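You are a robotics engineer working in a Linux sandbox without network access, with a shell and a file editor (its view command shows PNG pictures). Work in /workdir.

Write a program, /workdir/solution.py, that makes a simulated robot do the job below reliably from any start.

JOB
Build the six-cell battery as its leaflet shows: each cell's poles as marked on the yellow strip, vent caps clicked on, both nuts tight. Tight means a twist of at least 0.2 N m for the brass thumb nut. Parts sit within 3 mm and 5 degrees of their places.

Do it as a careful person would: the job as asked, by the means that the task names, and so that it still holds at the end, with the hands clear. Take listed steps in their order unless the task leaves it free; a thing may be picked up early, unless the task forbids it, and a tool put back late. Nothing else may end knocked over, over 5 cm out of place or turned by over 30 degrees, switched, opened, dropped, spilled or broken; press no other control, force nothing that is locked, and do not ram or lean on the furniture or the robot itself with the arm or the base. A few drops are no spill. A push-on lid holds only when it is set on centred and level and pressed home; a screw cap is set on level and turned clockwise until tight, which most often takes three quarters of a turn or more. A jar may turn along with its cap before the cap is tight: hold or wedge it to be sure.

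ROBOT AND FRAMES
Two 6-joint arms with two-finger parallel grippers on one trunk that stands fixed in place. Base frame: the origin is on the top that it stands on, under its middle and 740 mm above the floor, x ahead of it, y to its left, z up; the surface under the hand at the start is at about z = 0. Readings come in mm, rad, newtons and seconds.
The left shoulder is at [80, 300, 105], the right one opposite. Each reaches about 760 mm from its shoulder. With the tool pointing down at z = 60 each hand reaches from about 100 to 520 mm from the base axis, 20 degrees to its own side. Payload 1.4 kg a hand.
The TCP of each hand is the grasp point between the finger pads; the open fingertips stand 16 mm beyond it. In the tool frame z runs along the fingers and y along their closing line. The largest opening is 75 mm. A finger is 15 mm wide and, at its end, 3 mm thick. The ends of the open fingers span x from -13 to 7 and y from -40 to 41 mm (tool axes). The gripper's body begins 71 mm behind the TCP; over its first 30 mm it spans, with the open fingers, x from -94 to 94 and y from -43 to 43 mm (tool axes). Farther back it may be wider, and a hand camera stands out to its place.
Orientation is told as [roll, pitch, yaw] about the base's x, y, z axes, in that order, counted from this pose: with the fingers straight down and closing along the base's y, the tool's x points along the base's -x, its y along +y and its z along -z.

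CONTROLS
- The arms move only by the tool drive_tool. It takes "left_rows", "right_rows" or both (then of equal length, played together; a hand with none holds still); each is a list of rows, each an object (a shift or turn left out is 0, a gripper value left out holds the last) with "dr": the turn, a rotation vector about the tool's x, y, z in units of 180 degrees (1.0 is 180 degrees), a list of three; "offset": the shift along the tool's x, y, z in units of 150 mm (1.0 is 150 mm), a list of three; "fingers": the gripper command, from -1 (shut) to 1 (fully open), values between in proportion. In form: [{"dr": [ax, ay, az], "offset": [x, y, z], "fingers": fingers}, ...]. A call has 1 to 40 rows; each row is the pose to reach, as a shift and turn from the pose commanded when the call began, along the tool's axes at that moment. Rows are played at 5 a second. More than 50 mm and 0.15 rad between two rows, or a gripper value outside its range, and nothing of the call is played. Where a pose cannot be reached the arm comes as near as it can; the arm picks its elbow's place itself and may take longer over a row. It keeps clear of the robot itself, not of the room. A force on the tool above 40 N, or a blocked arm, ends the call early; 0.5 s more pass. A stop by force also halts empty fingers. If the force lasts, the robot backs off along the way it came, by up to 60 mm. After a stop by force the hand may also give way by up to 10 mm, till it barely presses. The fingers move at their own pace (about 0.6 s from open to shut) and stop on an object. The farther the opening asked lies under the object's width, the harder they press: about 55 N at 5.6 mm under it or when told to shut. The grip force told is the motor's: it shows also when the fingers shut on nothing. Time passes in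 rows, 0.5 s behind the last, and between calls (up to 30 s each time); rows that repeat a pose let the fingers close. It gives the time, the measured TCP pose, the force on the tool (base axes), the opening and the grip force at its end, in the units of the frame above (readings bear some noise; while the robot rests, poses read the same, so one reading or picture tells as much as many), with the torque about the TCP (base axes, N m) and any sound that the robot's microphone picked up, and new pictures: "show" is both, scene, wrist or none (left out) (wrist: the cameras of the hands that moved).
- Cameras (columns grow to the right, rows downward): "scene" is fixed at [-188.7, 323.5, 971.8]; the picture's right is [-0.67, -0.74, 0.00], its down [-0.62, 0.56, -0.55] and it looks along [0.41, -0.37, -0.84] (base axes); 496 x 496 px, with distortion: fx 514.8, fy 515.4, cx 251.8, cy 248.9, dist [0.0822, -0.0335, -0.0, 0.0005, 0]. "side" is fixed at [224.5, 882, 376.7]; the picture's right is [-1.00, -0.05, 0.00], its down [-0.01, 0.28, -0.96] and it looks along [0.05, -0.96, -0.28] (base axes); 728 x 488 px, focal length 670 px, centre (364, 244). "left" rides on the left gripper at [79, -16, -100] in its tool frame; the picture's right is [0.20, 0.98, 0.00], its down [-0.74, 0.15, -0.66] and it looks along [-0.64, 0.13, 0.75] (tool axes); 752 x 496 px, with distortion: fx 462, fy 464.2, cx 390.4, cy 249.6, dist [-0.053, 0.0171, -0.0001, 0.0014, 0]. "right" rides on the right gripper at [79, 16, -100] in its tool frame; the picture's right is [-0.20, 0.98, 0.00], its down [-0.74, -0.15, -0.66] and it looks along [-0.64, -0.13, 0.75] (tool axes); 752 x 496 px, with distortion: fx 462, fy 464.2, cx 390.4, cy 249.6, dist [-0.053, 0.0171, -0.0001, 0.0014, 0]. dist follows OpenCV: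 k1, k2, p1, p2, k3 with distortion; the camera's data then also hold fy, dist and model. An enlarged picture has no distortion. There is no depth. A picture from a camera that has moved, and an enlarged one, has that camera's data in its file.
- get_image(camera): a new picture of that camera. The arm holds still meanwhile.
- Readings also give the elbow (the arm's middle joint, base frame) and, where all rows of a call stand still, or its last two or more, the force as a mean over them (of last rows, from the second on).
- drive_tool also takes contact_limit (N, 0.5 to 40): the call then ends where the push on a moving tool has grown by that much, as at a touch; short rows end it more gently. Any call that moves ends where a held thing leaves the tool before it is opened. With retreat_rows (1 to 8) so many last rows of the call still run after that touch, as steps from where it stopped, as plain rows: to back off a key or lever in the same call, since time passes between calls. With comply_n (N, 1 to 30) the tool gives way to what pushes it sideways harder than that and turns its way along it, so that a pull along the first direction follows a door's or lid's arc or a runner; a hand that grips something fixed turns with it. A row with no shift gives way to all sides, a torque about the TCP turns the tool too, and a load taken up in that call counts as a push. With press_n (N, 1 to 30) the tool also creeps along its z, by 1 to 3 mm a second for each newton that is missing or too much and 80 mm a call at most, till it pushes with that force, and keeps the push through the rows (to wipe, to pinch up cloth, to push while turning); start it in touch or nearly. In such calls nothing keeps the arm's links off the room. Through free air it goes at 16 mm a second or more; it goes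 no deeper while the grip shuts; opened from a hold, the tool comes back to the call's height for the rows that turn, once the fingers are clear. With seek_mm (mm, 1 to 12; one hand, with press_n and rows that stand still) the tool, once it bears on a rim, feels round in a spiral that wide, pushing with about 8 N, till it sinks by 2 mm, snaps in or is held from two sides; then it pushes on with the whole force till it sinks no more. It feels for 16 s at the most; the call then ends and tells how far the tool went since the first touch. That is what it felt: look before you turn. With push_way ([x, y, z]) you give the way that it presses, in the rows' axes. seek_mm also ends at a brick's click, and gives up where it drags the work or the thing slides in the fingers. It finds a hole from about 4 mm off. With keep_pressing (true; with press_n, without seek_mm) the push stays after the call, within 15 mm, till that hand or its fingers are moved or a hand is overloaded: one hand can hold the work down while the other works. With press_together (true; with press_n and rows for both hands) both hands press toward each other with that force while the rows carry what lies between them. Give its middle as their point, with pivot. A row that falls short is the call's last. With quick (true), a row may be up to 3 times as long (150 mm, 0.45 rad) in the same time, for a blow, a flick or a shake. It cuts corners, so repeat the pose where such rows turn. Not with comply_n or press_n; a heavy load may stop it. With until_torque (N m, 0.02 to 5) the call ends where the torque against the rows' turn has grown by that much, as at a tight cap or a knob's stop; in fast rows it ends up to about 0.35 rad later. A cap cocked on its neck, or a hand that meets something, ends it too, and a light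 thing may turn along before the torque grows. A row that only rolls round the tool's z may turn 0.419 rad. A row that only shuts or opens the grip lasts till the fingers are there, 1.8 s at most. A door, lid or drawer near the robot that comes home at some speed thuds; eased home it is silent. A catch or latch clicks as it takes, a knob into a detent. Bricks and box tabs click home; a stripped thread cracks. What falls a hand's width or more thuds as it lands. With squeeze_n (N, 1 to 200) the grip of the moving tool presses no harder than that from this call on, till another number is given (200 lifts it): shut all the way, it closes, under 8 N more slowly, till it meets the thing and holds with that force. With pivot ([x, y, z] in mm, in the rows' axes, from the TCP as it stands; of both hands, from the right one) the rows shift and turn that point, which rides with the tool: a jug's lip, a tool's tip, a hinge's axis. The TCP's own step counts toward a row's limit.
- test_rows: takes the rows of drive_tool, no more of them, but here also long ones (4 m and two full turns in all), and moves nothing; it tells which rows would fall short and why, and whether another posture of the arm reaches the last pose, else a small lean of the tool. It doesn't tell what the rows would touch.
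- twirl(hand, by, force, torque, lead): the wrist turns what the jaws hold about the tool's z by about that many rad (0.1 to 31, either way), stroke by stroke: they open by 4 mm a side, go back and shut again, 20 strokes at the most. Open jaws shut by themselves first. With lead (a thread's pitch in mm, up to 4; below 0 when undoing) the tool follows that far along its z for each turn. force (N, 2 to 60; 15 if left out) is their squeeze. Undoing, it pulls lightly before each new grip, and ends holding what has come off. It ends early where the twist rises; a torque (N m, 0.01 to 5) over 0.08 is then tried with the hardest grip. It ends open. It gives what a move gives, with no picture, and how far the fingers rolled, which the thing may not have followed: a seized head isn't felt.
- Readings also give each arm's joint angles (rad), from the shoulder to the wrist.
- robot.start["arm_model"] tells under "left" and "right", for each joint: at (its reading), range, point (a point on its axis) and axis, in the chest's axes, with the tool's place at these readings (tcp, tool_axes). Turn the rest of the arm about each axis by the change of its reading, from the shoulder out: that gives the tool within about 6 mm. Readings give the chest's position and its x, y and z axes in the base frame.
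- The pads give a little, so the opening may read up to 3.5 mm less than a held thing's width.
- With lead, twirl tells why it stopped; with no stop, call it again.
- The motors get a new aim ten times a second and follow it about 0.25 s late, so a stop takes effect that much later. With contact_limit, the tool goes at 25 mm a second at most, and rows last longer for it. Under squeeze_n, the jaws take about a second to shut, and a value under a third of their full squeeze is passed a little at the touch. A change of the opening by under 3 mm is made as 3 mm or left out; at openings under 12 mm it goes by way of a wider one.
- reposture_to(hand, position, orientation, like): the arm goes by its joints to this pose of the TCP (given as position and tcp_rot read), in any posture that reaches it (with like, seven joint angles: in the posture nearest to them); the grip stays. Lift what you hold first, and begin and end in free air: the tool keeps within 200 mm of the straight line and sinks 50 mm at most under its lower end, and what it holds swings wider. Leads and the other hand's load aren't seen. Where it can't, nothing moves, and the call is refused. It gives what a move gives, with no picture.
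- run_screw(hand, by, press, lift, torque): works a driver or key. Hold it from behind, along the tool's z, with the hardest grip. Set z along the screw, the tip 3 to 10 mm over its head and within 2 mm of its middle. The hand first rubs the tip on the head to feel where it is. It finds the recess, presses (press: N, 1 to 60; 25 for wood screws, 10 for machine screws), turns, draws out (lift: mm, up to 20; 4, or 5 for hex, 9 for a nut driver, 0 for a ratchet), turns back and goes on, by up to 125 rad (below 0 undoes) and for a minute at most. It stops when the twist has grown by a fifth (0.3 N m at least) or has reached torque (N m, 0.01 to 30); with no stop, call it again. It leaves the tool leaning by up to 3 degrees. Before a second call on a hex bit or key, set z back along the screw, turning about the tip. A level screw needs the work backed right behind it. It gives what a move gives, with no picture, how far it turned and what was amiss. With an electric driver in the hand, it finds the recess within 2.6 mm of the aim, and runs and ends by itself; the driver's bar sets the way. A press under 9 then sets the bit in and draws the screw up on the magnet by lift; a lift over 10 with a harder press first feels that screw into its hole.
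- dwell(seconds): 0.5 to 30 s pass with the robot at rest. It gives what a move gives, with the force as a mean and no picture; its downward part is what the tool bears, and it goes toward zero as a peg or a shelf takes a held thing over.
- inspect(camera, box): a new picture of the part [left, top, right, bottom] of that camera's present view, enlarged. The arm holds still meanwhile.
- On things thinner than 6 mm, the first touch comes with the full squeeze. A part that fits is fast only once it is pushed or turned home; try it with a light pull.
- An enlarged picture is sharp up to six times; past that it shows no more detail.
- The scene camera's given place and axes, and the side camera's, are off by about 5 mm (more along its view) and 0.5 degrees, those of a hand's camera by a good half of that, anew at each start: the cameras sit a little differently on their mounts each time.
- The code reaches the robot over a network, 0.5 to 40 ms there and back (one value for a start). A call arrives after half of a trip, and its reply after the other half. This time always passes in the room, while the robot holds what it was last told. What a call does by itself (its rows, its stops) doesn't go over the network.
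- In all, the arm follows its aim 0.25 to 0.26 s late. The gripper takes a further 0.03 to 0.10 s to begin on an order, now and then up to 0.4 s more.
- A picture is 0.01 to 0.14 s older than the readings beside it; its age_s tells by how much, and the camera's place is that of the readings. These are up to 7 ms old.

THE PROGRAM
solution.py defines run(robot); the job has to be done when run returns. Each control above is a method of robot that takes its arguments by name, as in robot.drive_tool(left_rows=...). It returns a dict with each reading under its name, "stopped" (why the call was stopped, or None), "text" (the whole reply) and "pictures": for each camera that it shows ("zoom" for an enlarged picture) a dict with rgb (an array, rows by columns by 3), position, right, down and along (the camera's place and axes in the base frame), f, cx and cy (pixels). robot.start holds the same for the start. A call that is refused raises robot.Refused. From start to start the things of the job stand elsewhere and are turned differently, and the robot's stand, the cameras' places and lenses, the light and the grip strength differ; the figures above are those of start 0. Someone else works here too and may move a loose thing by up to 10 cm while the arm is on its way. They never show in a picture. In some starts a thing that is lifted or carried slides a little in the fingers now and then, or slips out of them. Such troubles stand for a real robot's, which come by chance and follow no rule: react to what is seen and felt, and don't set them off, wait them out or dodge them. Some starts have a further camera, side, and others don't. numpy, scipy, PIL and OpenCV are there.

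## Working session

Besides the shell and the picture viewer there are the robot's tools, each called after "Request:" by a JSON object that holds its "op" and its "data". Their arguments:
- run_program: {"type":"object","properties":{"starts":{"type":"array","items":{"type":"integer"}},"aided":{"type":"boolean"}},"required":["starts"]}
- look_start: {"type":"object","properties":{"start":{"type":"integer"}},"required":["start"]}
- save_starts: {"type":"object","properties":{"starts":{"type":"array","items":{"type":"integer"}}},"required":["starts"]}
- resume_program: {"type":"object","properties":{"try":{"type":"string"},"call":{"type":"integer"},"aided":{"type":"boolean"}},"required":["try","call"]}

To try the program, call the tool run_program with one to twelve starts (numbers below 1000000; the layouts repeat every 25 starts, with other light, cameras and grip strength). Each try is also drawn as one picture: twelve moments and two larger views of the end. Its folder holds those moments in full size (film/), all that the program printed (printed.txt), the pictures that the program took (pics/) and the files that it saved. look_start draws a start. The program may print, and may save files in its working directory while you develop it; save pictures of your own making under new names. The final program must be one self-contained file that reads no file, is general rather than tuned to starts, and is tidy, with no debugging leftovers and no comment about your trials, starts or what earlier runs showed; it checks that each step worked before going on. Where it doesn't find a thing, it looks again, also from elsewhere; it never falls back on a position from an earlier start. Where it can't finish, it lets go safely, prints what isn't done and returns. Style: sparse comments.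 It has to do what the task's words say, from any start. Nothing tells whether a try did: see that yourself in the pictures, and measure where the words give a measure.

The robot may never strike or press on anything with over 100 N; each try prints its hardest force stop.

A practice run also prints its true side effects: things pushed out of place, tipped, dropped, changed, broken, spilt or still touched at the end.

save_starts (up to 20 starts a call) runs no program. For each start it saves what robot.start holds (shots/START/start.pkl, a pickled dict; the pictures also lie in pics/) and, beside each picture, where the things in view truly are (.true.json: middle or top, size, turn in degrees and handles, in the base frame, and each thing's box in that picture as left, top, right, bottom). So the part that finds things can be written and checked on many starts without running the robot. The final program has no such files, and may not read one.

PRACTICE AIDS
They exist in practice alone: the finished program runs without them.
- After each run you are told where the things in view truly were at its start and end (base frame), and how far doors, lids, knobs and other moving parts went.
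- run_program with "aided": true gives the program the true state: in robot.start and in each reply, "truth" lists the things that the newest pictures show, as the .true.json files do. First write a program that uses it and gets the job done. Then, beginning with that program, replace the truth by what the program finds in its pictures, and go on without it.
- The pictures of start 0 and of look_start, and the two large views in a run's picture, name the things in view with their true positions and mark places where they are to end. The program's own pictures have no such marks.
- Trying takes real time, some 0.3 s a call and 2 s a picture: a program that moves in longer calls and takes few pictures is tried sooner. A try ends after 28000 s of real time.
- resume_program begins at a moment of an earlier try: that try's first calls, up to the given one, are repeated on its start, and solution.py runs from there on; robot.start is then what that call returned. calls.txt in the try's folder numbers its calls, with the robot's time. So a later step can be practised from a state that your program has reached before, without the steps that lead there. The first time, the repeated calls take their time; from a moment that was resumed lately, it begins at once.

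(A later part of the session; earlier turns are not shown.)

```bash
cd /workdir; cat src/50_arm.py; cat src/60_world.py
```

```text
# ---------------------------------------------------------------- one arm

PARK = np.array([0, -0.9, 2.1, 1.3, 0, 0])


class Arm:
    """Where an arm truly is, as learnt from pictures, and how far its joints trail their commands."""
    STIFF = np.array([80, 80, 80, 10, 10, 10]) * 1000.0
    SLACK = spread(0.5, 0.15)
    MIDDLE = np.array([0, 0.2, 1.3, 1.1, 0, 0])
    FOOT = np.array([[-99, -199, -50, 40, 105, 57.0]])

    def __init__(self, belief, start, name):
        self.name, self.side = name, 1 if name == 'left' else -1
        self.chain = Chain(start['arm_model'][name], start['chest position'])
        self.stand = Frame(belief, pose(self.chain.base), spread((8, 8, 3), (0.7, 0.7, 0.3)))
        self.bend = Numbers(belief, np.diag(np.r_[0.008, 0.008, 0.008, 0.04, 0.04, 0.05, [0.004] * 6] ** 2))
        self.tip = Frame(belief, np.eye(4), spread((0.4, 0.4, 1), 0.15))
        self.slack = Frame(belief, np.eye(4), self.SLACK)
        self.mount = Frame(belief, camera_mount(self.side), spread(2.6, 0.25))
        self.body = hand_balls(self.side)
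        self.band = np.array([6, 15, 14, 13, 11, 10]) * 1e-3
        self.bias = np.zeros(6)
        self.q, self.held, self.opening, self.gripped, self.adrift = None, None, 75.0, 0.0, False
        self.read(start)
        self.first, self.aimed, self.rest, self.perched, self.refused = self.q, self.q.copy(), PARK, [PARK], []

    def read(self, reply):
        get = lambda key: reply[f'{self.name}_{key}']
        roll, pitch, yaw = get('tcp_rot')
        q = self.chain.solve(pose(get('position'), spin(2, yaw) @ spin(1, pitch) @ spin(0, roll) @ DOWN))[0]
        rough = self.chain.joints(get('joint angles'))
        q = q if abs(q - rough).max() < 0.02 else rough
        if self.q is not None and abs(q - self.q).max() > 2e-4:
            keep = np.exp(-norm(q - self.q) / 0.6 - 0.15)
            self.slack.fade(keep)
            self.slack.T = nudge(keep * nudge_of(self.slack.T))
            self.slack.loosen((1 - keep ** 2) * self.SLACK)
        self.q, self.width = q, get('grip_width')
        self.posture = dict(hand=self.name, position=get('position'), orientation=get('tcp_rot'), like=get('joint angles'))
        self.force, self.torque = np.array(get('wrist_force')), np.array(get('wrist_torque'))

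    def bent(self, q):
        return self.bend.value[:6] + self.bend.value[6:] * (q - self.MIDDLE)

    def links(self, q):
        points, T = self.chain.links(q + self.bent(q))
        stand = self.stand.T @ pose(-self.chain.base)
        return move(stand, points), stand @ T @ self.tip.T @ self.slack.T

    def where(self, q=None):
        return self.links(self.q if q is None else q)[1]

    def solve(self, T):
        q, room = self.chain.solve(pose(self.chain.base) @ inv(self.stand.T) @ T @ inv(self.tip.T @ self.slack.T))
        inside = self.chain.room(q)
        q = q - self.bent(q)
        return q, np.minimum(self.chain.room(q), np.where(room < inside, room, 9))

    def guess(self):
        q = self.q + self.bent(self.q)
        J = self.chain.jacobian(q)
        joints = Guess(self.chain.tool(q), np.c_[J, J * (self.q - self.MIDDLE)] @ self.bend.A)
        return self.stand.guess() @ pose(-self.chain.base) @ joints @ self.tip.guess() @ self.slack.guess()

    def camera(self):
        return self.guess() @ self.mount.guess()

    def balls(self, q, opening, as_read=False):
        """Balls that fill the hand and then the arm, for each row of joint angles: middles and radii."""
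        q = np.atleast_2d(q)
        points, T = (self.chain if as_read else self).links(q)
        hand = np.vstack([FINGER_BALLS, FINGER_BALLS * (1, -1, 1, 1), self.body])
        spreading = np.repeat([Y, -Y, 0 * Y], [len(FINGER_BALLS), len(FINGER_BALLS), len(self.body)], 0)
        shoulder, elbow, wrist, knuckle = points[:, :, None]
        ahead = lambda a: (spin(2, q[:, 0]) @ spin(1, a) @ -X)[:, None]
        crank, motor = elbow + 60 * ahead(q[:, 1] + q[:, 2]), ahead(q[:, 1:4].sum(1))
        t = np.linspace(0, 1, 6)[:, None]
        parts = [carry(T, hand[:, :3] + np.reshape(opening, (-1, 1, 1)) / 2 * spreading), knuckle + 62 * motor,
                 (2 * knuckle + wrist) / 3 + 35 * motor, crank + t * (wrist - crank), shoulder + t * (elbow - shoulder)]
        return np.concatenate(parts, 1), np.r_[hand[:, 3], 39, 40, 46, 40, 38, 38, 38, 43, 45, 38, 35, 35, 38, 44]

    def own_gaps(self, q, P, r):
        """Gaps (mm) from these balls to the upper arm, the base plate and the camera's pole.

        The robot guards them by its readings, so they count both as the arm truly stands and as it reads."""
        def gaps(P):
            hand, shoulder, upper = P[:, :-14], P[:, -6, None], (P[:, -1] - P[:, -6])[:, None]
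            t = np.clip(((hand - shoulder) * upper).sum(-1) / Chain.UPPER ** 2, 0, 1)
            arm = norm(hand - shoulder - t[..., None] * upper) - np.interp(t, (0, 0.6, 1), (50, 30, 41))
            foot = box_gaps(abs(hand - self.chain.base * (1, 1, 0)).reshape(-1, 3), self.FOOT).reshape(arm.shape)
            return np.minimum((np.minimum(arm, foot) - core[:-14]).min(1), (pole_gaps(P) - core).min(1) - 2)

        core = r * np.where((r > 12.5) & (np.arange(len(r)) < len(r) - 14), 0.6, 1)
        found = gaps(P) - 1
        if (close := found < 45).any():
            found[close] = np.minimum(found[close], gaps(self.balls(q[close], 35, True)[0]) - 6)
        return np.min([found] + [100 * norm(q - refused) - 10 for refused in self.refused], 0)

    def fell_short(self, C):
        """Notes which of these rows the robot will have refused for its own body's sake."""
        gaps = self.own_gaps(C, *self.balls(C, self.width))
        self.refused += [C[gaps.argmin()]] * bool(gaps.min() < 12)

    def strain(self, q, force, point=np.zeros(3)):
        """How far the commands must lead the joints for a force (N, base axes) at a point of the tool."""
        local = self.chain.tool(q)[:3, :3].T @ force
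        return self.chain.jacobian(q).T @ np.r_[local, np.cross(point, local)] / self.STIFF

    def sag(self, q):
        if self.held is None:
            return self.bias
        return self.bias + self.strain(q, Z * WEIGHT[self.held.kind], move(self.held.T, self.held.shape.middle))

    def commands(self, Q):
        """Commands that lead a run of joint angles by each joint's friction."""
        lead, rows = np.clip(self.aimed - self.q - self.sag(self.q), -self.band, self.band), []
        for before, q in zip([self.q, *Q], Q):
            lead = np.clip(lead + 4 * (q - before), -self.band, self.band)
            rows.append(q + self.sag(q) + lead)
        return np.array(rows)

    def learn_friction(self, moved):
        way = np.sign(moved) * (abs(moved) > 0.003)
        miss = np.clip(self.aimed - self.q - self.sag(self.q) - way * self.band, -0.012, 0.012) * abs(way)
        self.bias = self.bias + 0.3 * miss
        self.band = np.clip(self.band + 0.12 * way * miss, 0.003, 0.03)
        self.adrift |= abs(self.bias).max() > 0.022

    def rows(self, C):
        here = inv(self.chain.tool(self.aimed))
        steps = [nudge_of(here @ T) for T in self.chain.tool(C)]
        fingers = float(np.clip(self.opening / 37.5 - 1, -1, 1))
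        return [dict(offset=(s[:3] / 150).tolist(), dr=(s[3:] / np.pi).tolist(), fingers=fingers) for s in steps]

    def lengths(self, Q):
        """The way along rows of joint angles, counted in rows at full speed."""
        T = self.chain.tool(Q)
        cos = (np.einsum('nij,nij->n', T[1:, :3, :3], T[:-1, :3, :3]) - 1) / 2
        mm, rad = norm(np.diff(T[:, :3, 3], axis=0)), np.arccos(np.clip(cos, -1, 1))
        return np.r_[0, np.cumsum(np.maximum.reduce([mm / 42, rad / 0.13, abs(np.diff(Q, axis=0)).max(1) / 0.17]))]

    def dense(self, Q, step):
        Q = np.vstack([np.linspace(a, b, 6, endpoint=False) for a, b in zip(Q, Q[1:])] + [Q[-1]])
        s = self.lengths(Q)
        return between(np.linspace(0, s[-1], 2 + int(s[-1] / step)), s, Q)

    def paced(self, Q, speed):
        """A path from here, cut into rows, gentle at both ends."""
        Q = self.dense(np.vstack([self.q, Q]), 0.05)
        s = self.lengths(Q)
        for n in range(2, 999):
            steps = np.minimum(np.minimum(0.3 * np.arange(1, n + 1), 0.1 * 1.8 ** np.arange(n)[::-1]), speed)
            if steps.sum() >= s[-1]:
                return between(np.cumsum(steps) * s[-1] / steps.sum(), s, Q)

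    def playable(self, C):
        """Commands with rows put in where a step is too long."""
        C = np.vstack([self.aimed, C])
        while (long := np.nonzero(np.diff(self.lengths(C)) > 1.1)[0]).size:
            C = np.insert(C, long + 1, (C[long] + C[long + 1]) / 2, 0)
        return C[1:]

    def levelled(self, Q):
        """A path with the wrist turned so that the held part stays as upright as at its ends."""
        v = spin(2, Q[:, 5]) @ (DOWN @ self.held.T[:3, 2])
        pitch = np.pi - np.arctan2(v[:, 0], norm(v[:, 1:])) - Q[:, 1] - Q[:, 2]
        level = np.clip(np.c_[pitch, np.arctan2(v[:, 1], v[:, 2])], self.chain.low[3:5] + 0.05, self.chain.high[3:5] - 0.05)
        ends = (Q[:, 3:5] - level)[[0, -1]]
        return np.c_[Q[:, :3], level + np.linspace(*ends, len(Q)), Q[:, 5]]

    def column(self, parts, grasps, rises):
        """Joint angles that hold parts at heights over their poses, leaning outward as little as reach demands.

        Close to the arm's base the line bends outward. Returns the angles and the leans (inf: out of reach), by part and height."""
        T = np.repeat((parts @ grasps)[:, None], len(rises), 1)
        away = (parts[:, None, :3, 3] - self.chain.base) * (1, 1, 0)
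        lift = np.outer(rises, Z) + unit(away) * np.clip(1.5 * (rises - 42), 0, np.maximum(130 - norm(away), 0))[..., None]
        T[..., :3, 3] += lift
        pivot = parts[:, None, :3, 3] + lift
        out = T[..., :3, 3] - T[..., :3, :3] @ self.chain.TIP - self.chain.base
        facing = spin(2, np.arctan2(out[..., 1], out[..., 0]))
        Q, leans = np.zeros(T.shape[:2] + (6,)), np.full(T.shape[:2], np.inf)
        for angle in np.r_[0:12:1.5, 12:50:3] * DEG:
            left = np.isinf(leans)
            if left.any():
                R, Tl = facing[left] @ turn(-Y * angle) @ facing[left].swapaxes(1, 2), T[left]
                Tl[:, :3, 3] -= pivot[left]
                Tl[:, :3] = R @ Tl[:, :3]
                Tl[:, :3, 3] += pivot[left]
                Q[left], room = self.solve(Tl)
                leans[left] = np.where(room > 0.035, angle, np.inf)
        return Q, leans


# ---------------------------------------------------------------- the table and what stands on it

COUNT = dict(leaflet=1, carrier=1, cell=6, cover=1, link=5, cap=6, nut=2)
WEIGHT = dict(cell=1.5, cover=0.8, link=0.2, cap=0.02, nut=0.5)
# To find a part: its telling stuff, the least area of that (mm2), turns to try, how far to look round it, in what steps.
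CLUES = dict(leaflet=(PAPER, 9000, np.arange(-24, 25, 8), (70, 130), 14), carrier=(BLUE, 2500, np.arange(0, 180, 8), (100, 20), 10),
             cell=(RED, 120, np.arange(0, 360, 20), (8, 8), 4), cover=(BLACK, 450, np.arange(0, 180, 9), (30, 6), 6),
             link=(ORANGE, 90, np.arange(0, 180, 15), (5, 5), 2.5), cap=(YELLOW, 60, [0], (4, 4), 2),
             nut=(BRASS, 100, [0], (8, 8), 2))
# How a part that has fallen over can lie on the table: the axes that it tips about, and the angles.
FALLEN = dict(cell=([X, -X, Y, -Y], [90]), cap=([Y], [90, 180]), nut=([Y], [47, 90, 180]), link=([X], [90, 180]), cover=([X], [120]))


def tipped(kind, angles):
    return [SHAPES[kind].laid(axis, deg) for deg in angles for axis in FALLEN[kind][0][:4 if deg else 1]]


def corners(box):
    return np.array([(x, y, z) for x in box[[0, 3]] for y in box[[1, 4]] for z in box[[2, 5]]])


class Thing(Frame):
    """A part. Its pose counts from its holder: a hand, another part, or (None) the table."""

    def __init__(self, belief, kind, T, cov):
        super().__init__(belief, T, cov)
        self.kind, self.shape, self.holder, self.lost, self.fit = kind, SHAPES[kind], None, False, None
        self.failures = self.moves = self.sightings = self.misses = 0

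    def guess(self):
        return super().guess() if self.holder is None else self.holder.guess() @ super().guess()

    def where(self):
        return self.T if self.holder is None else self.holder.where() @ self.T

    def pass_to(self, holder):
        self.become(self.guess() if holder is None else holder.guess().inv() @ self.guess())
        self.holder = holder

    def middle(self):
        return move(self.where(), self.shape.middle)

    def fallen(self):
        return lean(self.where()) > 20 * DEG

    def resting(self, mm, deg, up=0.05, tilt=0.05):
        """The covariance of a part that may have slid and turned on the table."""
        A = adjoint(inv(self.where()) @ pose(self.middle()))
        return A @ spread((mm, mm, up), (tilt, tilt, deg)) @ A.T

    def sliding(self, mm, deg):
        """The covariance of a held part that may have slid between the fingers."""
        A = adjoint(inv(self.T) @ pose(6 * Z))
        return A @ spread((mm, 1, mm), (3, deg, 3)) @ A.T


class Floor:
    """Which squares of the table have been seen bare, or covered by something that is no part."""
    STEP, ORIGIN = 10.0, np.array([-90.0, -900])

    def __init__(self):
        self.grid = np.dstack([np.moveaxis(np.indices((88, 180)), 0, -1) * self.STEP + self.ORIGIN, np.zeros((88, 180))])
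        self.votes, self.searched = np.zeros((88, 180)), np.zeros((2, 88, 180))
        self.lo, self.hi = np.array([-999, -440.0]), np.array([600, 440.0])
        self.survey()

    def at(self, layer, P):
        i = np.clip(np.rint((P[..., :2] - self.ORIGIN) / self.STEP), 0, np.array(layer.shape) - 1).astype(int)
        return layer[i[..., 0], i[..., 1]]

    def inside(self, mm):
        return ((self.grid[..., :2] > self.lo + mm) & (self.grid[..., :2] < self.hi - mm)).all(-1)

    def near(self, thing, mm):
        middle, size, angle = cv2.minAreaRect(np.float32(move(thing.where(), thing.shape.bulk)[:, :2]))
        P = move(inv(flat(*middle, angle * DEG)), self.grid)[..., :2]
        return norm(np.maximum(abs(P) - np.array(size) / 2, 0)) < mm

    def take(self, view, eye, unhidden):
        P = move(inv(eye), self.grid)
        uv, coarse = view.pixels(P), norm(P) / view.focal[0]
        seen = (P[..., 2] > 30) & (view.at(unhidden, uv) > 0) & (norm(P) < 4 * eye[2, 3]) & (coarse < 6)
        t = tint(view.at(view.rgb, uv))
        wood = (abs(t[..., 0] - 0.225) < 0.06) & (abs(t[..., 1] - 0.47) < 0.115) & (t[..., 2] > -1.1)
        self.votes = np.clip(self.votes + seen * np.where(wood, 1.5, -1), -2, 3)
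        free = cv2.erode(unhidden, np.ones((15, 15)))
        for searched, height in zip(self.searched, (10, LID)):
            P = move(inv(eye), self.grid + height * Z)
            sharp = np.clip(1.9 - norm(P) / view.focal[0], 0, 1) * np.clip(2 * (eye[2, 3] - height) / norm(P), 0, 1)
< truncated lines 287-293 >
...tats(cv2.dilate(bare, np.ones((7, 7))))
        bare = bare & (stats[patch, 4] > 500)
        if bare.sum() > 500:
            xs, ys = np.nonzero(bare.sum(1) > 7)[0], np.nonzero(bare.sum(0) > 7)[0]
            self.lo[1], self.hi = min(self.grid[0, ys[0], 1] - 4, -440), np.maximum(self.grid[xs[-1], ys[-1], :2] + 4, (600, 440))
        covered = np.uint8(self.inside(15) & (self.votes < 0) & (self.grid[..., 0] > 180))
        solid = cv2.morphologyEx(covered, cv2.MORPH_OPEN, np.ones((5, 5)))
        self.height = np.where(solid, 100 + 20 * cv2.distanceTransform(solid, cv2.DIST_L2, 3), 0)
        self.apart = np.minimum(cv2.distanceTransform(1 - solid, cv2.DIST_L2, 5), 99) * self.STEP - 5
        self.height = cv2.dilate(self.height, np.ones((9, 9)))


class World:
    def __init__(self, belief):
        self.belief, self.things, self.floor, self.upsets = belief, [], Floor(), []
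        self.strip, self.marks = 0.0, np.zeros((2, 6))
        self.scales = {kind: Numbers(belief, np.eye(1) * (0.15 / shape.size) ** 2) for kind, shape in SHAPES.items()}
        self.scales['link'].shift(0.008)

    def all(self, kind):
        return [t for t in self.things if t.kind == kind and not t.lost]

    def loose(self, kind):
        return [t for t in self.all(kind) if t.holder is None]

    def missing(self):
        return [kind for kind, count in COUNT.items() if len(self.all(kind)) < count]

    def shown(self):
        return [t for t in self.things if not t.lost and not getattr(t.holder, 'lost', False)]

    def forget(self, thing):
        thing.lost = True
        if thing.sightings > 2:
            self.upsets.append((thing.middle()[:2], 250))
        self.floor.searched[:, self.floor.near(thing, 110)] = 0
        if thing.kind != 'carrier':
            self.things.remove(thing)
            thing.drop()

    def upset(self, place):
        """Whether things hereabouts may have fallen over."""
        return any(norm(place[:2] - middle) < radius for middle, radius in self.upsets)

    def others(self, eye, but=None):
        return [(t.shape, inv(eye) @ t.where()) for t in self.shown() if t is not but]

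    def fit(self, view, camera, thing, extra=0):
        eye = camera()
        guess = eye.inv() @ thing.guess()
        sight, scale = move(guess.T, thing.shape.key), self.scales[thing.kind]
        far, ray = norm(sight), np.r_[sight @ guess.T[:3, :3], 0, 0, 0]
        guess = Guess(pose(scale.value * sight) @ guess.T, guess.A + np.outer(ray, scale.A))
        blur = spread(far / 900, 0.08 + far / 3000) + np.outer(ray, ray) * (0.2 * far / view.focal[0] / thing.shape.size) ** 2
        fit = Fit(view, thing.shape, guess.T, self.belief.cov(guess) + blur + extra, self.others(eye.T, thing))
        fit.guess, fit.blur = guess, blur
        fit.good = fit.count >= 20 and fit.surprise < 40 and fit.score > min(0.42 + 0.006 * fit.surprise, 0.52)
        return fit

    def accept(self, thing, fit):
        self.belief.learn(fit.guess, fit.shift, fit.info, fit.blur)
        thing.fit, thing.misses, thing.sightings = fit, 0, thing.sightings + 1

    def see(self, view, camera, most=9, wanted=()):
        """Fits the known things that show. Returns those that fitted and those that are plainly not there."""
        eye, sizes = inv(camera().T), {}
        for thing in self.shown():
            thing.fit = None
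            uv = view.pixels(move(eye @ thing.where(), thing.shape.edges[::5, :3]))
            shows = view.at(view.clear, uv) > 0
            if (shows.mean() > 0.1 or thing in wanted and shows.sum() > 3) and (thing.kind != 'leaflet' or view.fixed):
                sizes[thing] = norm(np.ptp(uv[shows], axis=0)) * (1.5 if thing.kind == 'carrier' else 1)
        chosen = sorted(sizes, key=lambda t: (t not in wanted, -sizes[t]))[:most]
        good, failed = [], []
        for thing in sorted(chosen, key=lambda t: (t.kind == 'leaflet', -sizes[t])):
            if sizes[thing] > 14:
                fit = self.fit(view, camera, thing)
                (good if fit.good else failed).append(thing)
                if fit.good:
                    self.accept(thing, fit)
        gone = []
        for thing in failed:
            fit = self.fit(view, camera, thing)
            ways = ([thing.resting(7, 8 if thing.shape.size < 100 else 3)] if thing.holder is None else
                    [thing.sliding(3, 8), thing.sliding(8, 18)] if isinstance(thing.holder, Arm) else [])
            for wider in ways:
                if not fit.good and fit.share > 0.3:
                    wide = self.fit(view, camera, thing, wider)
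                    if wide.good and wide.score > max(0.6, fit.score + 0.1):
                        thing.loosen(wider)
                        fit = wide
            if fit.good:
                self.accept(thing, fit)
                good.append(thing)
            elif fit.share > 0.5 and sizes[thing] > 20:
                thing.misses += 1
                gone += [thing] * bool(fit.score < 0.36 or thing.misses > 3)
        return good, gone

    def find(self, view, camera, kinds):
        """Looks for parts that aren't known yet, wherever their colour shows. A cell that lies may show its black end alone."""
        found, clues = [], [(kind, *CLUES[kind][:2]) for kind in kinds] + [('cell', BLACK, 200)] * ('cell' in kinds)
        for kind, stuff, least in clues:
            weight = view.like(stuff)
            if kind in ('leaflet', 'carrier'):
                weight = cv2.morphologyEx(weight, cv2.MORPH_CLOSE, np.ones((5, 5)))
            for uv, area in sorted(zip(*view.spots(weight, 12)), key=lambda spot: -spot[1])[:14 * (len(self.belief.free) > 11)]:
                eye, ray = camera().T, view.rays(uv)
                down = -(eye[:3, :3] @ ray)[2]
                far = (eye[2, 3] - SHAPES[kind].key[2]) / max(down, 1e-3)
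                place, area = move(eye, ray * far), area * (far / view.focal[0]) ** 2
                upset = kind in FALLEN and kind in self.missing() and self.upset(place)
                if down < 0.25 or far < 40 or area < least / (1 + upset) or norm(place[:2]) > 950 or place[0] > 740:
                    continue
                if stuff != CLUES[kind][0] and not upset:
                    continue
                likely = kind in self.missing() and min([norm(t.middle() - place) for t in self.shown()], default=0) < 350 or kind == 'carrier'
                if kind != 'leaflet' and (far > (0.8, 1.6)[bool(likely)] * view.focal[0] * (1 + SHAPES[kind].size / 40) or area > 25 * least):
                    continue
                first, explained = np.inf, False
                for other in self.shown():
                    T = inv(eye) @ other.where()
                    (depth,), (made_of,) = other.shape.cast(inv(T)[:3, 3], ray[None] @ T[:3, :3], -1.5)
                    sure = other.fit is not None and other.fit.score > 0.6
                    alike = made_of == stuff or sure and (other.kind == kind or {made_of, stuff} == {YELLOW, BRASS})
                    if other.kind == 'carrier' and depth < np.inf:  # its strip
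                        x, y, z = abs(move(inv(T), depth * ray))
                        alike |= x < 130 and 29 < y < 34 and 11 < z < 40
                    explained |= depth < far + 400 if alike else depth < far + 8 and (made_of == PAPER or not upset)
                    first = min(first, depth)
                if explained:
                    continue
                thing = self.try_out(view, camera, kind, stuff, ray, upset, max(eye[2, 3] - first * down, 0))
                if thing:
                    found.append(self.enter(thing))
                    if COUNT[kind] == 1:
                        break
        return found

    def placings(self, view, eye, kind, stuff, ray, rests, height):
        """Poses on that ray in which a part's colours match the picture, the best first."""
        shape, (yaws, reach, step) = SHAPES[kind], CLUES[kind][2:]
        near = [(s, T) for s, T in self.others(eye) if norm(np.cross(ray, move(T, s.middle))) < s.size + 2 * shape.size]
        shifts = np.mgrid[-reach[0]:reach[0] + 1:step, -reach[1]:reach[1] + 1:step].reshape(2, -1).T
        way, tries = eye[:3, :3] @ ray, []

        def onto_ray(yaw, rest, key):
            T = flat(0, 0, yaw * DEG, height)
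            key = move(T @ rest, key)
            T[:2, 3] = (eye[:3, 3] + way * (key[2] - eye[2, 3]) / way[2] - key)[:2]
            return T

        for rest in rests:
            lying = kind in FALLEN and lean(rest) > 0
            for yaw in np.arange(0, 360, np.diff(yaws)[0] if len(yaws) > 1 else 30) if lying and (len(yaws) > 1 or lean(rest) < 3) else yaws:
                T = onto_ray(yaw, rest, shape.key)
                line = Outline(view, shape, inv(eye) @ T @ rest, near, 100, cut=False)
                if len(line.P) > 15 and (line.inner == stuff).sum() > 2 * lying - 1:
                    T = onto_ray(yaw, rest, line.P[line.inner == stuff].mean(0)) if lying else T
                    uv, n, _ = line.project(view, inv(eye) @ T @ rest)
                    spots = view.pixels(move(inv(eye) @ T, move(rest, line.P) + np.c_[shifts, 0 * shifts[:, 0]][:, None]))
                    score = line.match(view, spots, n, max(1.5, 0.6 * step * view.focal[0] / norm(move(T @ rest, shape.key) - eye[:3, 3])))
                    tries += [(score[i], T @ flat(*shifts[i]) @ rest) for i in np.argsort(-score)[:1 + (shape.size > 100)]]
        return [T for score, T in sorted(tries, key=lambda t: -t[0]) if score > 0.4]

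    def try_out(self, view, camera, kind, stuff, ray, upset, height, least=0.62):
        """A part on that ray that fits the picture, if any. Where things are upset it may lie, lean, or be at that height."""
        shape, (yaws, _, step), eye = SHAPES[kind], CLUES[kind][2:], camera().T
        groups = [([pose(R=turn(Y * 29 * DEG * (kind == 'leaflet')))], 0, False, 3 if shape.size > 100 else 2)]
        if upset:
            groups += [([rest], 0, False, 2) for rest in tipped(kind, FALLEN[kind][1])]
            groups += [(tipped(kind, (0, 30, 60, 90, 120, 180)), h, True, 6) for h in {0, height * (height > 4)}]
        thing, best = Thing(self.belief, kind, np.eye(4), np.zeros((6, 6))), None
        for rests, h, loose, count in groups:
            handicap = loose * (0.04 if shape.size > 50 else 0.1)
            tries = self.placings(view, eye, kind, stuff, ray, rests, h)[:count] if least + handicap < 0.9 else []
            while tries:
                thing.T = tries.pop(0)
                turning = 0.6 * np.diff(yaws)[0] if len(yaws) > 1 else 18 if 0 < lean(thing.T) < 3 else 0.1
                cov = thing.resting(1.2 * step, turning, *(8, 15) * loose) + spread(0, (0, kind == 'leaflet', 0))
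                thing.restart(thing.T, cov)
                fit = self.fit(view, camera, thing)
                if loose and fit.score > 0.3:
                    thing.restart(eye @ fit.T, cov := cov / 4)
                    fit = self.fit(view, camera, thing)
                lowest = move(eye @ fit.T, shape.edges[:, :3])[:, 2].min()
                if fit.good and fit.share > 0.45 and fit.score - handicap > least and (not loose or -5 < lowest < h + 25):
                    best, least = (fit, thing.T, cov), fit.score - handicap + 0.01
                    if kind == 'carrier':
                        tries += [eye @ fit.T @ flat(k * PITCH, 0) for k in (-1, 1)]
        if best is None:
            return thing.drop()
        thing.restart(*best[1:])
        thing.loosen(thing.resting(60, 10))
        self.accept(thing, best[0])
        return thing

    def rethink(self, view, camera, thing):
        """From afar a small part that has fallen over looks like one that stands; a near picture tells."""
        thing.lost, ray = True, unit(move(inv(camera().T), thing.middle()))
        height = move(thing.where(), thing.shape.bulk)[:, 2].min()
        least = max(thing.fit.score + 0.05, 0.62) if thing.fit else 0.62
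        other = self.try_out(view, camera, thing.kind, CLUES[thing.kind][0], ray, True, max(height, 0), least)
        thing.lost = False
        if other and other.where()[:3, 2] @ thing.where()[:3, 2] < 0.94:
            self.forget(thing)
            self.enter(other)
        elif other:
            other.drop()

    def enter(self, thing):
        """Adds a newly found part; a known one that it overlaps must have been moved."""
        around = self.floor.near(thing, 15 + 0.6 * min(thing.shape.hi[2], 110))
        self.floor.votes[around] = np.maximum(self.floor.votes[around], 0)
        same = [t for t in self.things if t.kind == thing.kind]
        if same and thing.kind == 'carrier':
            flip = flat(0, 0, np.pi * (same[0].T[:2, 0] @ thing.T[:2, 0] < 0))
            same[0].become(thing.guess() @ flip)
            same[0].lost, same[0].fit = False, thing.fit
            thing.drop()
            return same[0]
        same.sort(key=lambda other: norm(other.middle() - thing.middle()))
        stale = [other for other in same if other.holder is None and other.fit is None]
        if same and norm(same[0].middle() - thing.middle()) < 0.9 * min(thing.shape.hi - thing.shape.lo):
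            if same[0] not in stale or not same[0].misses:
                thing.drop()
                return same[0]
            self.forget(same[0])
        elif stale and len(same) > COUNT[thing.kind]:
            self.forget(stale[0])
        self.things.append(thing)
        return thing

    def unhidden(self, view, eye):
        layer = view.clear.copy()
        for thing in self.shown():
            T, shape = inv(eye) @ thing.where(), thing.shape
            for box in shape.hull if thing.kind in ('carrier', 'cover') else [np.r_[shape.lo, shape.hi]]:
                view.hide(move(T, corners(box)), 3, layer)
        return layer

    def read_strip(self, view, eye, carrier):
        """Counts on which long side the yellow strip shows, and which of its marks are red."""
        ring = 7.6 * np.array([(1, 0, 1), (1, 0, -1), (-1, 0, 1), (-1, 0, -1)]) / 2 ** 0.5
        xs = (np.arange(6) - 2.5) * PITCH
        for k, side in enumerate((-1, 1)):
            marks = np.c_[xs, np.full(6, 31.6 * side), np.full(6, 25.3)]
            P = move(inv(eye) @ carrier.where(), marks[:, None] + np.r_[ring, 16 * np.array([X, -X])])
            rays = unit(P).reshape(-1, 3)
            depth = np.min([s.cast(inv(T)[:3, 3], rays @ T[:3, :3])[0] for s, T in self.others(eye)], 0).reshape(6, 6)
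            facing = -side * unit(P) @ (inv(eye) @ carrier.where())[:3, 1]
            uv = view.pixels(P)
            shows = (depth > norm(P) - 2) & (view.at(view.clear, uv) > 0) & (facing * view.focal[0] / norm(P) > 0.2)
            t = tint(view.at(view.rgb, uv))
            yellow = shows * np.clip((t[..., 1] - 0.5) * 4, -1, 1)
            self.strip -= side * yellow[:, 4:].sum()
            self.marks[k] += (shows * np.clip((t[..., 0] - 0.5) * 4, -1, 1))[:, :4].sum(1) * (yellow[:, 4:].sum() > 0)
```

```bash
cd /workdir; cat src/70_space.py src/80_rig.py
```

```text
# ---------------------------------------------------------------- keeping clear

class Trouble(Exception):
    """A step went wrong; the job can go on from a fresh look."""


class Space:
    FAR, MARGINS, UPRIGHT = 40.0, (18, 13, 10, 8, 5), 26 * DEG

    def __init__(self, world, arms):
        self.world, self.arms = world, arms
        Q = np.random.default_rng(1).uniform((-2.2, -0.9, 0.6, 0.3, -0.5, -1.9), (2.2, 0.8, 2.3, 1.45, 0.5, 1.9), (20000, 6))
        T = arms[0].chain.tool(Q)
        lowest = carry(T, np.array([(0, 0, 16), (105, 0, -100), (-90, 0, -60)]))[..., 2].min(1)
        self.perches = Q[(lowest > 165) & (T[:, 2, 3] < 380) & (T[:, 2, 2] < -0.45) & ((T @ camera_mount(1))[:, 2, 2] < -0.55)]

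    def gaps(self, arm, Q, opening, load=None, skip=None):
        """Gaps (mm) to the room and to each part, by row of joint angles. load: carried points in the tool's frame."""
        Q = np.atleast_2d(Q)
        P, r = arm.balls(Q, opening)
        hand, big = len(r) - 14, np.nonzero(r[:-14] > 12.5)[0]
        found = [arm.own_gaps(Q, P, r)]
        r = r + 4 * (r > 12.5)
        if load is not None:
            load = carry(arm.where(Q), load)
            P, r = np.concatenate([P, load], 1), np.r_[r, np.zeros(load.shape[1])]
            found = [np.minimum(found[0], pole_gaps(load).min(1) - 8)]
        floor = self.world.floor
        walls = np.minimum(P[..., :2] - floor.lo, floor.hi - P[..., :2]).min(-1) - 8
        clutter = np.maximum(floor.at(floor.apart, P), P[..., 2] - floor.at(floor.height, P) + 99 * (floor.at(floor.height, P) == 0))
        found += [(a - r).min(1) for a in (P[..., 2] + 5 * (r < 5), walls, clutter)]

        def near(lo, hi, Pl, measure):
            gap = np.full(P.shape[:2], self.FAR)
            close = (np.maximum(lo - Pl, Pl - hi).max(-1) < r + self.FAR)
            if close.any():
                gap[close] = measure(Pl[close]) - np.broadcast_to(r, close.shape)[close]
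            found.append(gap.min(1))

        other = self.arms[arm is self.arms[0]]
        middles, radii = other.balls(other.rest, other.opening)
        big = np.r_[0, len(FINGER_BALLS), big, hand:hand + 14]
        middles, radii = middles[0, big], radii[big] + 15
        near(middles.min(0) - 60, middles.max(0) + 60, P, lambda Pl: (norm(Pl[:, None] - middles) - radii).min(1))
        lo, hi = P.min((0, 1)) - 90, P.max((0, 1)) + 90
        for thing in self.world.things:
            T, shape = thing.where(), thing.shape
            middle, doubt = move(T, shape.middle), 7 * (thing.kind == 'leaflet')
            if thing is not skip and thing is not arm.held and np.maximum(lo - middle, middle - hi).max() < shape.size:
                near(shape.lo - doubt, shape.hi + doubt, move(inv(T), P), lambda Pl: box_gaps(Pl, shape.hull) - doubt)
        return np.minimum(np.array(found).T, self.FAR)

    def route(self, arm, goal):
        """A path of joint angles to the goal, high where it can be, and the speed that its clearance allows."""
        load = arm.held and move(arm.held.T, arm.held.shape.skin)
        opening = max(arm.opening, arm.width)
        wet = arm.held and arm.held.kind == 'cell' and max(lean(arm.where(q) @ arm.held.T) for q in (arm.q, goal)) < 40 * DEG
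        ends = self.gaps(arm, np.array([arm.q, goal]), opening, load).min(1) - 1.5
        lowest = np.array([(0, 0, 16)]) if load is None else load
        rng, cruise = np.random.default_rng(2), 20 + (POST_TOP if self.world.all('carrier') else STUD_TOP)

        def lifted(q, back, fold):
            return np.clip(q + (0, -back, fold, -0.5 * fold, 0, 0), arm.chain.low + 0.05, arm.chain.high - 0.05)

        def raised(q, mm):
            away = (arm.where(q)[:3, 3] - arm.chain.base) * (1, 1, 0)
            up, room = arm.solve(pose(mm * Z + unit(away) * np.clip(150 - norm(away), 0, mm)) @ arm.where(q))
            return up if room > 0.03 and abs(up - q).max() < 0.8 else q

        def rated(nodes):
            Q = arm.dense(np.array([arm.q, *nodes, goal]), 0.3)
            Q = arm.levelled(Q) if wet else Q
            T, s = arm.where(Q), arm.lengths(Q)
            low = np.maximum(cruise - carry(T, lowest)[..., 2].min(1), 0)
            tipped = np.arccos(np.clip(T[:, 2, :3] @ arm.held.T[:3, 2], -1, 1)) if wet else 0 * s
            if tipped.max() > max(self.UPRIGHT, tipped[0] + 0.01, tipped[-1] + 0.01) or arm.chain.room(Q).min() < min(0.01, arm.chain.room(arm.q)):
                return np.inf, Q, s
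            return s[-1] + 20 * tipped.max() + 0.003 * low[1:] @ norm(np.diff(T[:, :2, 3], axis=0)), Q, s

        lifts = [(0.08, 0), (0.18, 0), (0.3, 0), (0.3, 0.25), (0.5, 0.3), (0.8, 0.7)]
        plain = [[]] + [[lifted(arm.q, *a), lifted(goal, *a)] for a in lifts]
        plain += [[lifted(q, *a)] for a in lifts for q in (arm.q, goal, (arm.q + goal) / 2)]
        for a, b in ((raised(arm.q, mm), raised(goal, mm)) for mm in (35, 80)):
            plain += [[a, lifted(a, *lift), lifted(b, *lift), b] for lift in ((0, 0), (0.15, 0), (0.3, 0.25))]
        ways, gaps = [], {}
        for batch, margin in enumerate(self.MARGINS):
            drawn = [[lifted(arm.q, *rng.uniform(0, 0.25 * batch, 2) * (1, 0.6)) + rng.normal(0, 0.03 * batch, 6),
                      lifted((arm.q + goal) / 2, *rng.uniform(0, 0.3 * batch, 2)) + rng.normal(0, 0.1 * batch, 6),
                      lifted(goal, *rng.uniform(0, 0.25 * batch, 2) * (1, 0.6)) + rng.normal(0, 0.03 * batch, 6)] for _ in range(35)]
            ways += [way for way in map(rated, drawn if batch else plain) if way[0] < np.inf]
            for _, Q, s in sorted(ways, key=lambda way: way[0]):
                if id(Q) not in gaps:
                    gaps[id(Q)] = self.gaps(arm, Q, opening, load).min(1)
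                if (gaps[id(Q)] >= np.minimum(np.minimum(ends[0] + 0.4 * margin * s, ends[1] + 0.4 * margin * (s[-1] - s)), margin)).all():
                    return Q, margin / self.MARGINS[0]
        raise Trouble(f'no free way for the {arm.name} arm')

    def vantages(self, arm, frame, points, weights, facing=None):
        """High postures from which the hand's camera shows these points well, best first, each with what it shows."""
        Q = self.perches[(arm.chain.room(self.perches) > 0.05) & (norm(self.perches[:, None] - arm.perched).min(1) > 0.7)]
        eyes = arm.where(Q) @ arm.mount.T
        rays = points - eyes[:, None, :3, 3]
        P, far = rays @ eyes[:, :3, :3], norm(rays)
        shows = (P[..., 2] > 80) & (frame.at(frame.clear, frame.pixels(P) * 1.08 - 0.08 * frame.centre) > 0) & (far < 640)
        worth = shows * np.minimum(1, (330 / far) ** 1.5)
        if facing is not None:
            worth *= np.clip(-(rays * facing).sum(-1) / far, 0, 0.7)
        worth = worth @ weights * (1 - 0.04 * abs(Q - arm.q).max(1))
        order = np.argsort(-worth)[:150]
        order = order[(self.gaps(arm, Q[order], arm.opening).min(1) > 35) & (worth[order] > 0)]
        return [(worth[i], Q[i], shows[i]) for i in order[:4]]


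# ---------------------------------------------------------------- moving and looking

class Rig:
    JOINT_SETS = (np.arange(1, 64)[:, None] >> np.arange(6)) & 1
    LANDING, LEAST = np.array([2, 2.5, 2.5, 2.5, 2.5, 2.5]) * 1e-3, 0.003

    def __init__(self, robot):
        self.robot, self.belief, self.heard = robot, Belief(), ''
        self.arms = [Arm(self.belief, robot.start, name) for name in ('left', 'right')]
        self.world = World(self.belief)
        self.space = Space(self.world, self.arms)
        self.frames = {name: View(robot.start['pictures'][name]) for name in ('scene', 'left', 'right')}
        for view in self.frames.values():
            view.level(None, view.clear)
        self.woods = {name: view.wood for name, view in self.frames.items()}
        self.scene = Frame(self.belief, self.frames['scene'].given, spread((6, 6, 10), 0.7))

    def drive(self, arm, C, **options):
        C, self.heard = arm.playable(C), ''
        for rows in np.array_split(C, 1 + (len(C) - 1) // 40):
            try:
                reply = self.robot.drive_tool(**{arm.name + '_rows': arm.rows(rows)}, **options)
            except self.robot.Refused as refusal:
                raise Trouble(f'a move was refused: {refusal}')
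            arm.aimed, self.heard = rows[-1], self.heard + reply['text']
            for each in self.arms:
                each.read(reply)
                if reply['stopped']:
                    each.aimed = each.q.copy()
            if 'out of reach' in reply['text'] or 'block' in (reply['stopped'] or ''):
                arm.fell_short(rows)
            if reply['stopped']:
                raise Trouble(f'the {arm.name} arm was stopped: {reply["stopped"]}')
            if 'out of reach' in reply['text']:
                arm.aimed, arm.adrift = arm.q + arm.sag(arm.q), True
                raise Trouble(f'the {arm.name} arm fell short of its aim')
        if arm.held and arm.width < arm.gripped - 4:
            raise Trouble(f'the {arm.held.kind} left the fingers')

    def rebase(self, arm):
        """Rows count from the commanded pose. Where that is in doubt, commands the present one anew."""
        if arm.adrift and self.space.gaps(arm, arm.q, arm.width).min() > 8 and arm.solve(arm.where())[1] > 0.04:
            try:
                reply = self.robot.reposture_to(**arm.posture)
            except self.robot.Refused:
                return
            arm.aimed, arm.bias, arm.adrift = arm.q.copy(), np.zeros(6), False
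            arm.read(reply)

    def glide(self, arm, Q, speed=1.0, free=True):
        Q = arm.paced(Q, speed)
        self.drive(arm, arm.commands(np.vstack([Q, Q[-1]])))
        if free:
            arm.learn_friction(Q[-1] - Q[max(len(Q) - 4, 0)])

    def travel(self, arm, goal, speed=1.0, then=np.zeros((0, 6))):
        other = self.arms[arm is self.arms[0]]
        if abs(other.q - other.rest).max() > 0.1:
            rest, arm.rest = arm.rest, arm.q
            try:
                self.travel(other, other.rest)
            finally:
                arm.rest = rest
        self.rebase(arm)
        Q, allowed = self.space.route(arm, goal)
        self.glide(arm, np.vstack([Q, then]), min(speed, allowed))

    def shut(self, arm, squeeze=200):
        arm.opening = 0.0
        self.drive(arm, [arm.aimed] * (2 + int(arm.width / 25) + 2 * (squeeze < 200)), squeeze_n=squeeze)

    def release(self, arm, opening):
        """Takes all strain off the joints and opens the fingers, no wider than there is room for."""
        self.drive(arm, [arm.q + arm.sag(arm.q)])
        arm.opening = min(opening, 75)
        for _ in range(2):
            self.drive(arm, [arm.aimed] * 2)
            if arm.width > arm.opening - 2:
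                return
        arm.opening = arm.width - 0.3
        self.drive(arm, [arm.aimed] * 2)

    def settle(self, arm, goal, point, within, tries=12):
        """Brings a point of the tool to its goal. Joints stick and slip, so as few of them move as will do."""
        push = np.zeros(6)
        for left in range(tries, -1, -1):
            T, q = arm.where(), arm.q
            miss = np.r_[move(goal, point) - move(T, point), turn_of(goal @ inv(T))] / within
            if norm(miss) < 1 + 0.6 * (1 - left / max(tries, 1)) or not left:
                return norm(miss) < 1.6
            J = adjoint(pose(-T[:3, :3] @ point, T[:3, :3])) @ arm.chain.jacobian(q) / within[:, None]
            Js = J * self.JOINT_SETS[:, None]
            steps = np.linalg.solve(Js.swapaxes(1, 2) @ Js + 30 * np.eye(6), (miss @ Js)[..., None])[..., 0]
            steps = np.sign(steps) * np.maximum(abs(steps), self.LEAST) * self.JOINT_SETS
            steps = np.clip(steps, np.minimum(arm.chain.low + 0.02 - q, 0), np.maximum(arm.chain.high - 0.02 - q, 0))
            step = steps[np.argmin(norm(miss - steps @ J.T) ** 2 + self.JOINT_SETS @ (norm(J.T) * self.LANDING) ** 2)]
            way, rest = np.sign(step), q + arm.sag(q)
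            aim = np.where(way, rest + step + way * (arm.band + push), (rest + arm.aimed) / 2)
            aim = np.clip(aim, arm.chain.low + 0.002, arm.chain.high - 0.002)
            self.drive(arm, [aim + way * np.clip(0.009 - abs(step), 0, 1), aim])
            stuck = (way != 0) & (abs(arm.q - q) < 0.0015)
            push = np.where(stuck, push + 0.003, push * (way == 0))
            arm.learn_friction((arm.q - q) * abs(way))

    def picture(self, arm=None, box=None, fingers=False):
        """A view through that arm's camera, or the scene camera, with the robot taken out."""
        name = arm.name if arm else 'scene'
        reply = self.robot.inspect(camera=name, box=box) if box else self.robot.get_image(camera=name)
        view, eye = View(reply['pictures']['zoom' if box else name], not arm), arm.camera().T if arm else self.scene.T
        if arm and not fingers:
            self.hide_hand(view, arm)
        self.hide_robot(view, eye, arm)
        view.level(self.woods[name], self.world.unhidden(view, eye))
        if not box:
            self.woods[name] = view.wood
        return view

    def hide_robot(self, view, eye, but=None):
        for arm in self.arms:
            if arm is not but:
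                P, r = arm.balls(arm.q, arm.width)
                view.hide_balls(move(inv(eye), P[0]), r + 3 + 7 * (r > 12.5))
        view.hide_balls(move(inv(eye), POLE_BALLS[:, :3]), POLE_BALLS[:, 3] + 5)

    def hide_hand(self, view, arm):
        view.hide(np.array([(x, y, 100) for x in (-200, 200) for y in (35.5, 200)], float))
        for side in (-1, 1):
            for piece in FINGER_PIECES:
                view.hide(move(inv(arm.mount.T), (piece + (0, arm.width / 2, 0)) * (1, side, 1)), 3)

    def anchor(self):
        """Pictures only tell how things stand to each other. This ties them to the base frame, by where the hands began."""
        hands = np.array([(arm.where(arm.first)[:2, 3], arm.chain.tool(arm.first)[:2, 3]) for arm in self.arms])
        believed, read = (flat(*middle, np.arctan2(-x, y)) for middle, (x, y) in zip(hands.mean(0), hands[0] - hands[1]))
        for frame in [self.scene] + [arm.stand for arm in self.arms] + [t for t in self.world.things if t.holder is None]:
            frame.T = read @ inv(believed) @ frame.T

    def take_in(self, view, camera, wanted=(), most=7, seek=True):
        """Updates the world by one picture, and returns the parts that fitted."""
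        world = self.world
        good, gone = world.see(view, camera, most, wanted)
        self.anchor()
        for thing in gone:
            if thing.holder is None and thing.kind != 'leaflet':
                world.forget(thing)
        for thing in wanted[:1]:
            if seek and thing in world.loose(getattr(thing, 'kind', None)) and thing.shape.size < 50 and world.upset(thing.middle()):
                world.rethink(view, camera, thing)
        if seek:
            kinds = [kind for kind in COUNT if kind in world.missing() or (COUNT[kind] > 1 and world.loose(kind))]
            good += world.find(view, camera, kinds)
            world.floor.take(view, camera().T, world.unhidden(view, camera().T))
            for carrier in world.all('carrier'):
                if carrier.fit:
                    world.read_strip(view, camera().T, carrier)
        return good

    def look(self, arm, *wanted, most=7, seek=True):
        return self.take_in(self.picture(arm), arm.camera, wanted, most, seek)

    def overlook(self, points, *wanted, detail=1.15, seek=True):
        """Looks at these points through the scene camera, in enlarged parts of about that many pixels a millimetre."""
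        frame, good = self.frames['scene'], []
        frame.clear[2:-2, 2:-2] = 1
        self.hide_robot(frame, self.scene.T)
        P = move(inv(self.scene.T), points)
        uv = frame.pixels(P)
        left = frame.at(frame.clear, uv) > 0
        while left.sum() > len(points) // 100:
            half = frame.size / 2 * min(1, frame.focal[0] / np.median(P[left, 2]) / detail)
            middles = np.clip(np.r_[uv[left][::1 + left.sum() // 300], [uv[left].mean(0)]][::-1], half, frame.size - half)
            inside = (abs(uv - middles[:, None]) < half - 0.1 * half * (abs(middles[:, None] - frame.size / 2) < frame.size / 2 - half - 1)).all(-1) & left
            best = inside.sum(1).argmax()
            if not inside[best].any():
                break
            view = self.picture(box=[int(v) for v in np.r_[middles[best] - half, middles[best] + half]])
            good += self.take_in(view, self.scene.guess, wanted, 30, seek)
            left &= ~inside[best]
        return good

    def view_from_above(self, arms, points, weights, facing=None, wanted=()):
        """Takes the best free hand over these points for a look; returns which of them it was to show."""
        options = [(worth * (1 - 0.15 * (abs(arm.q - arm.rest).max() < 0.1)), arm, q, shows) for arm in arms if not arm.held
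                   for worth, q, shows in self.space.vantages(arm, self.frames[arm.name], points, weights, facing)]
        for _, arm, q, shows in sorted(options, key=lambda option: -option[0]):
            try:
                self.space.route(arm, q)
            except Trouble:
                continue
            arm.opening = 40.0
            self.travel(arm, q)
            arm.perched = [q, *arm.perched[:8]]
            self.look(arm, *wanted, most=10)
            return shows
        return np.ones(len(points), bool)

    def wake(self):
        """Lifts both hands clear, and finds how their cameras sit by the fingers in view."""
        for arm in self.arms:
            up = np.clip(arm.chain.solve(pose(25 * Z) @ arm.chain.tool(arm.q))[0], arm.chain.low + 0.03, arm.chain.high - 0.03)
            self.glide(arm, [up, np.r_[up[0], -0.1, 1.45, 1.3, 0, up[5]]])
            for opening, q in ((62.0, np.r_[0, -0.3, 1.6, 1.3, 0, 0]), (40.0, PARK)):
                arm.opening = opening
                self.glide(arm, [q])
                view, guess, blur = self.picture(arm, fingers=True), arm.mount.guess().inv(), spread(0.1, 0.05)
                view.clear[412:] = 0
                fit = Fit(view, finger_shape(arm.width), guess.T, self.belief.cov(guess) + blur)
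                if fit.score > 0.55:
                    self.belief.learn(guess, fit.shift, fit.info, blur)
            self.hide_hand(view, arm)
            self.frames[arm.name] = view

    def table(self):
        """Which squares of the table could hold a part."""
        floor = self.world.floor
        reach = np.min([norm(floor.grid[..., :2] - arm.chain.base[:2]) for arm in self.arms], 0)
        return floor.inside(-90) & (reach < 680) & (floor.grid[..., 0] > -50) & (floor.grid[..., 1] < 620)

    def explore(self, done, looks=16):
        """Looks about, from above and through the scene camera, till done() holds."""
        world, floor = self.world, self.world.floor
        tried = np.ones(floor.votes.shape)
        for n in range(looks):
            if done():
                return True
            tall = int('cell' in world.missing() and not world.upsets)
            if n == 6:
                world.upsets += [(middle, 1000) for middle, _ in world.upsets[-1:]]
            apart = np.min([norm(floor.grid - t.where()[:3, 3]) for t in world.shown() if t.kind != 'leaflet'] + [200 + 0 * tried], 0)
            weights = self.table() * tried * np.exp(-1.2 * floor.searched[tall] - np.maximum(apart - 100, 0) / 40)
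            weights *= np.where((floor.votes < 0) & (floor.apart < 15), 0.2, 1) * np.where(floor.inside(0), 1, 0.3)
            for middle, _ in world.upsets[-3:]:
                weights += 3 * self.table() * tried ** 2 * np.exp(-(norm(floor.grid[..., :2] - middle) / 110) ** 2)
            for thing in world.shown():
                weights[floor.near(thing, 12)] = 0
            some = np.zeros(tried.shape, bool)
            some[n % 3::3, n // 3 % 3::3] = True
            some &= weights >= max(np.sort(weights[some])[-250], 1e-9)
            shown = np.zeros(some.shape, np.uint8)
            shown[some] = self.view_from_above(self.arms, floor.grid[some] + (10, LID)[tall] * Z, weights[some])
            tried *= np.where(cv2.dilate(shown, np.ones((3, 3))), 0.5, 1)
            if n % 5 == 2 and not done():
                self.overlook(floor.grid[self.table() & (apart < 190) & ((floor.searched[tall] < 1) | (n > 2))])
        return done()

    def survey(self):
        world = self.world
        self.wake()
        self.take_in(self.picture(), self.scene.guess)
        self.overlook(world.floor.grid[self.table()])
        for arm in self.arms:
            seen = {}
            for _ in range(3):
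                marks = [(t, move(t.where(), (x, 0, 20))) for t in world.shown() if t.kind != 'leaflet'
                         for x in ((-130, -45, 45, 130) if t.kind == 'carrier' else [0])]
                if marks:
                    weights = np.array([(2 if t.kind in ('cell', 'carrier') else 1) * 0.5 ** seen.get(t, 0) for t, _ in marks])
                    self.view_from_above([arm], np.array([p for _, p in marks]), weights)
                    seen = {t: seen.get(t, 0) + (t.fit is not None) for t in world.shown()}
        self.explore(lambda: not {'carrier', 'cell'} & set(world.missing()))
```

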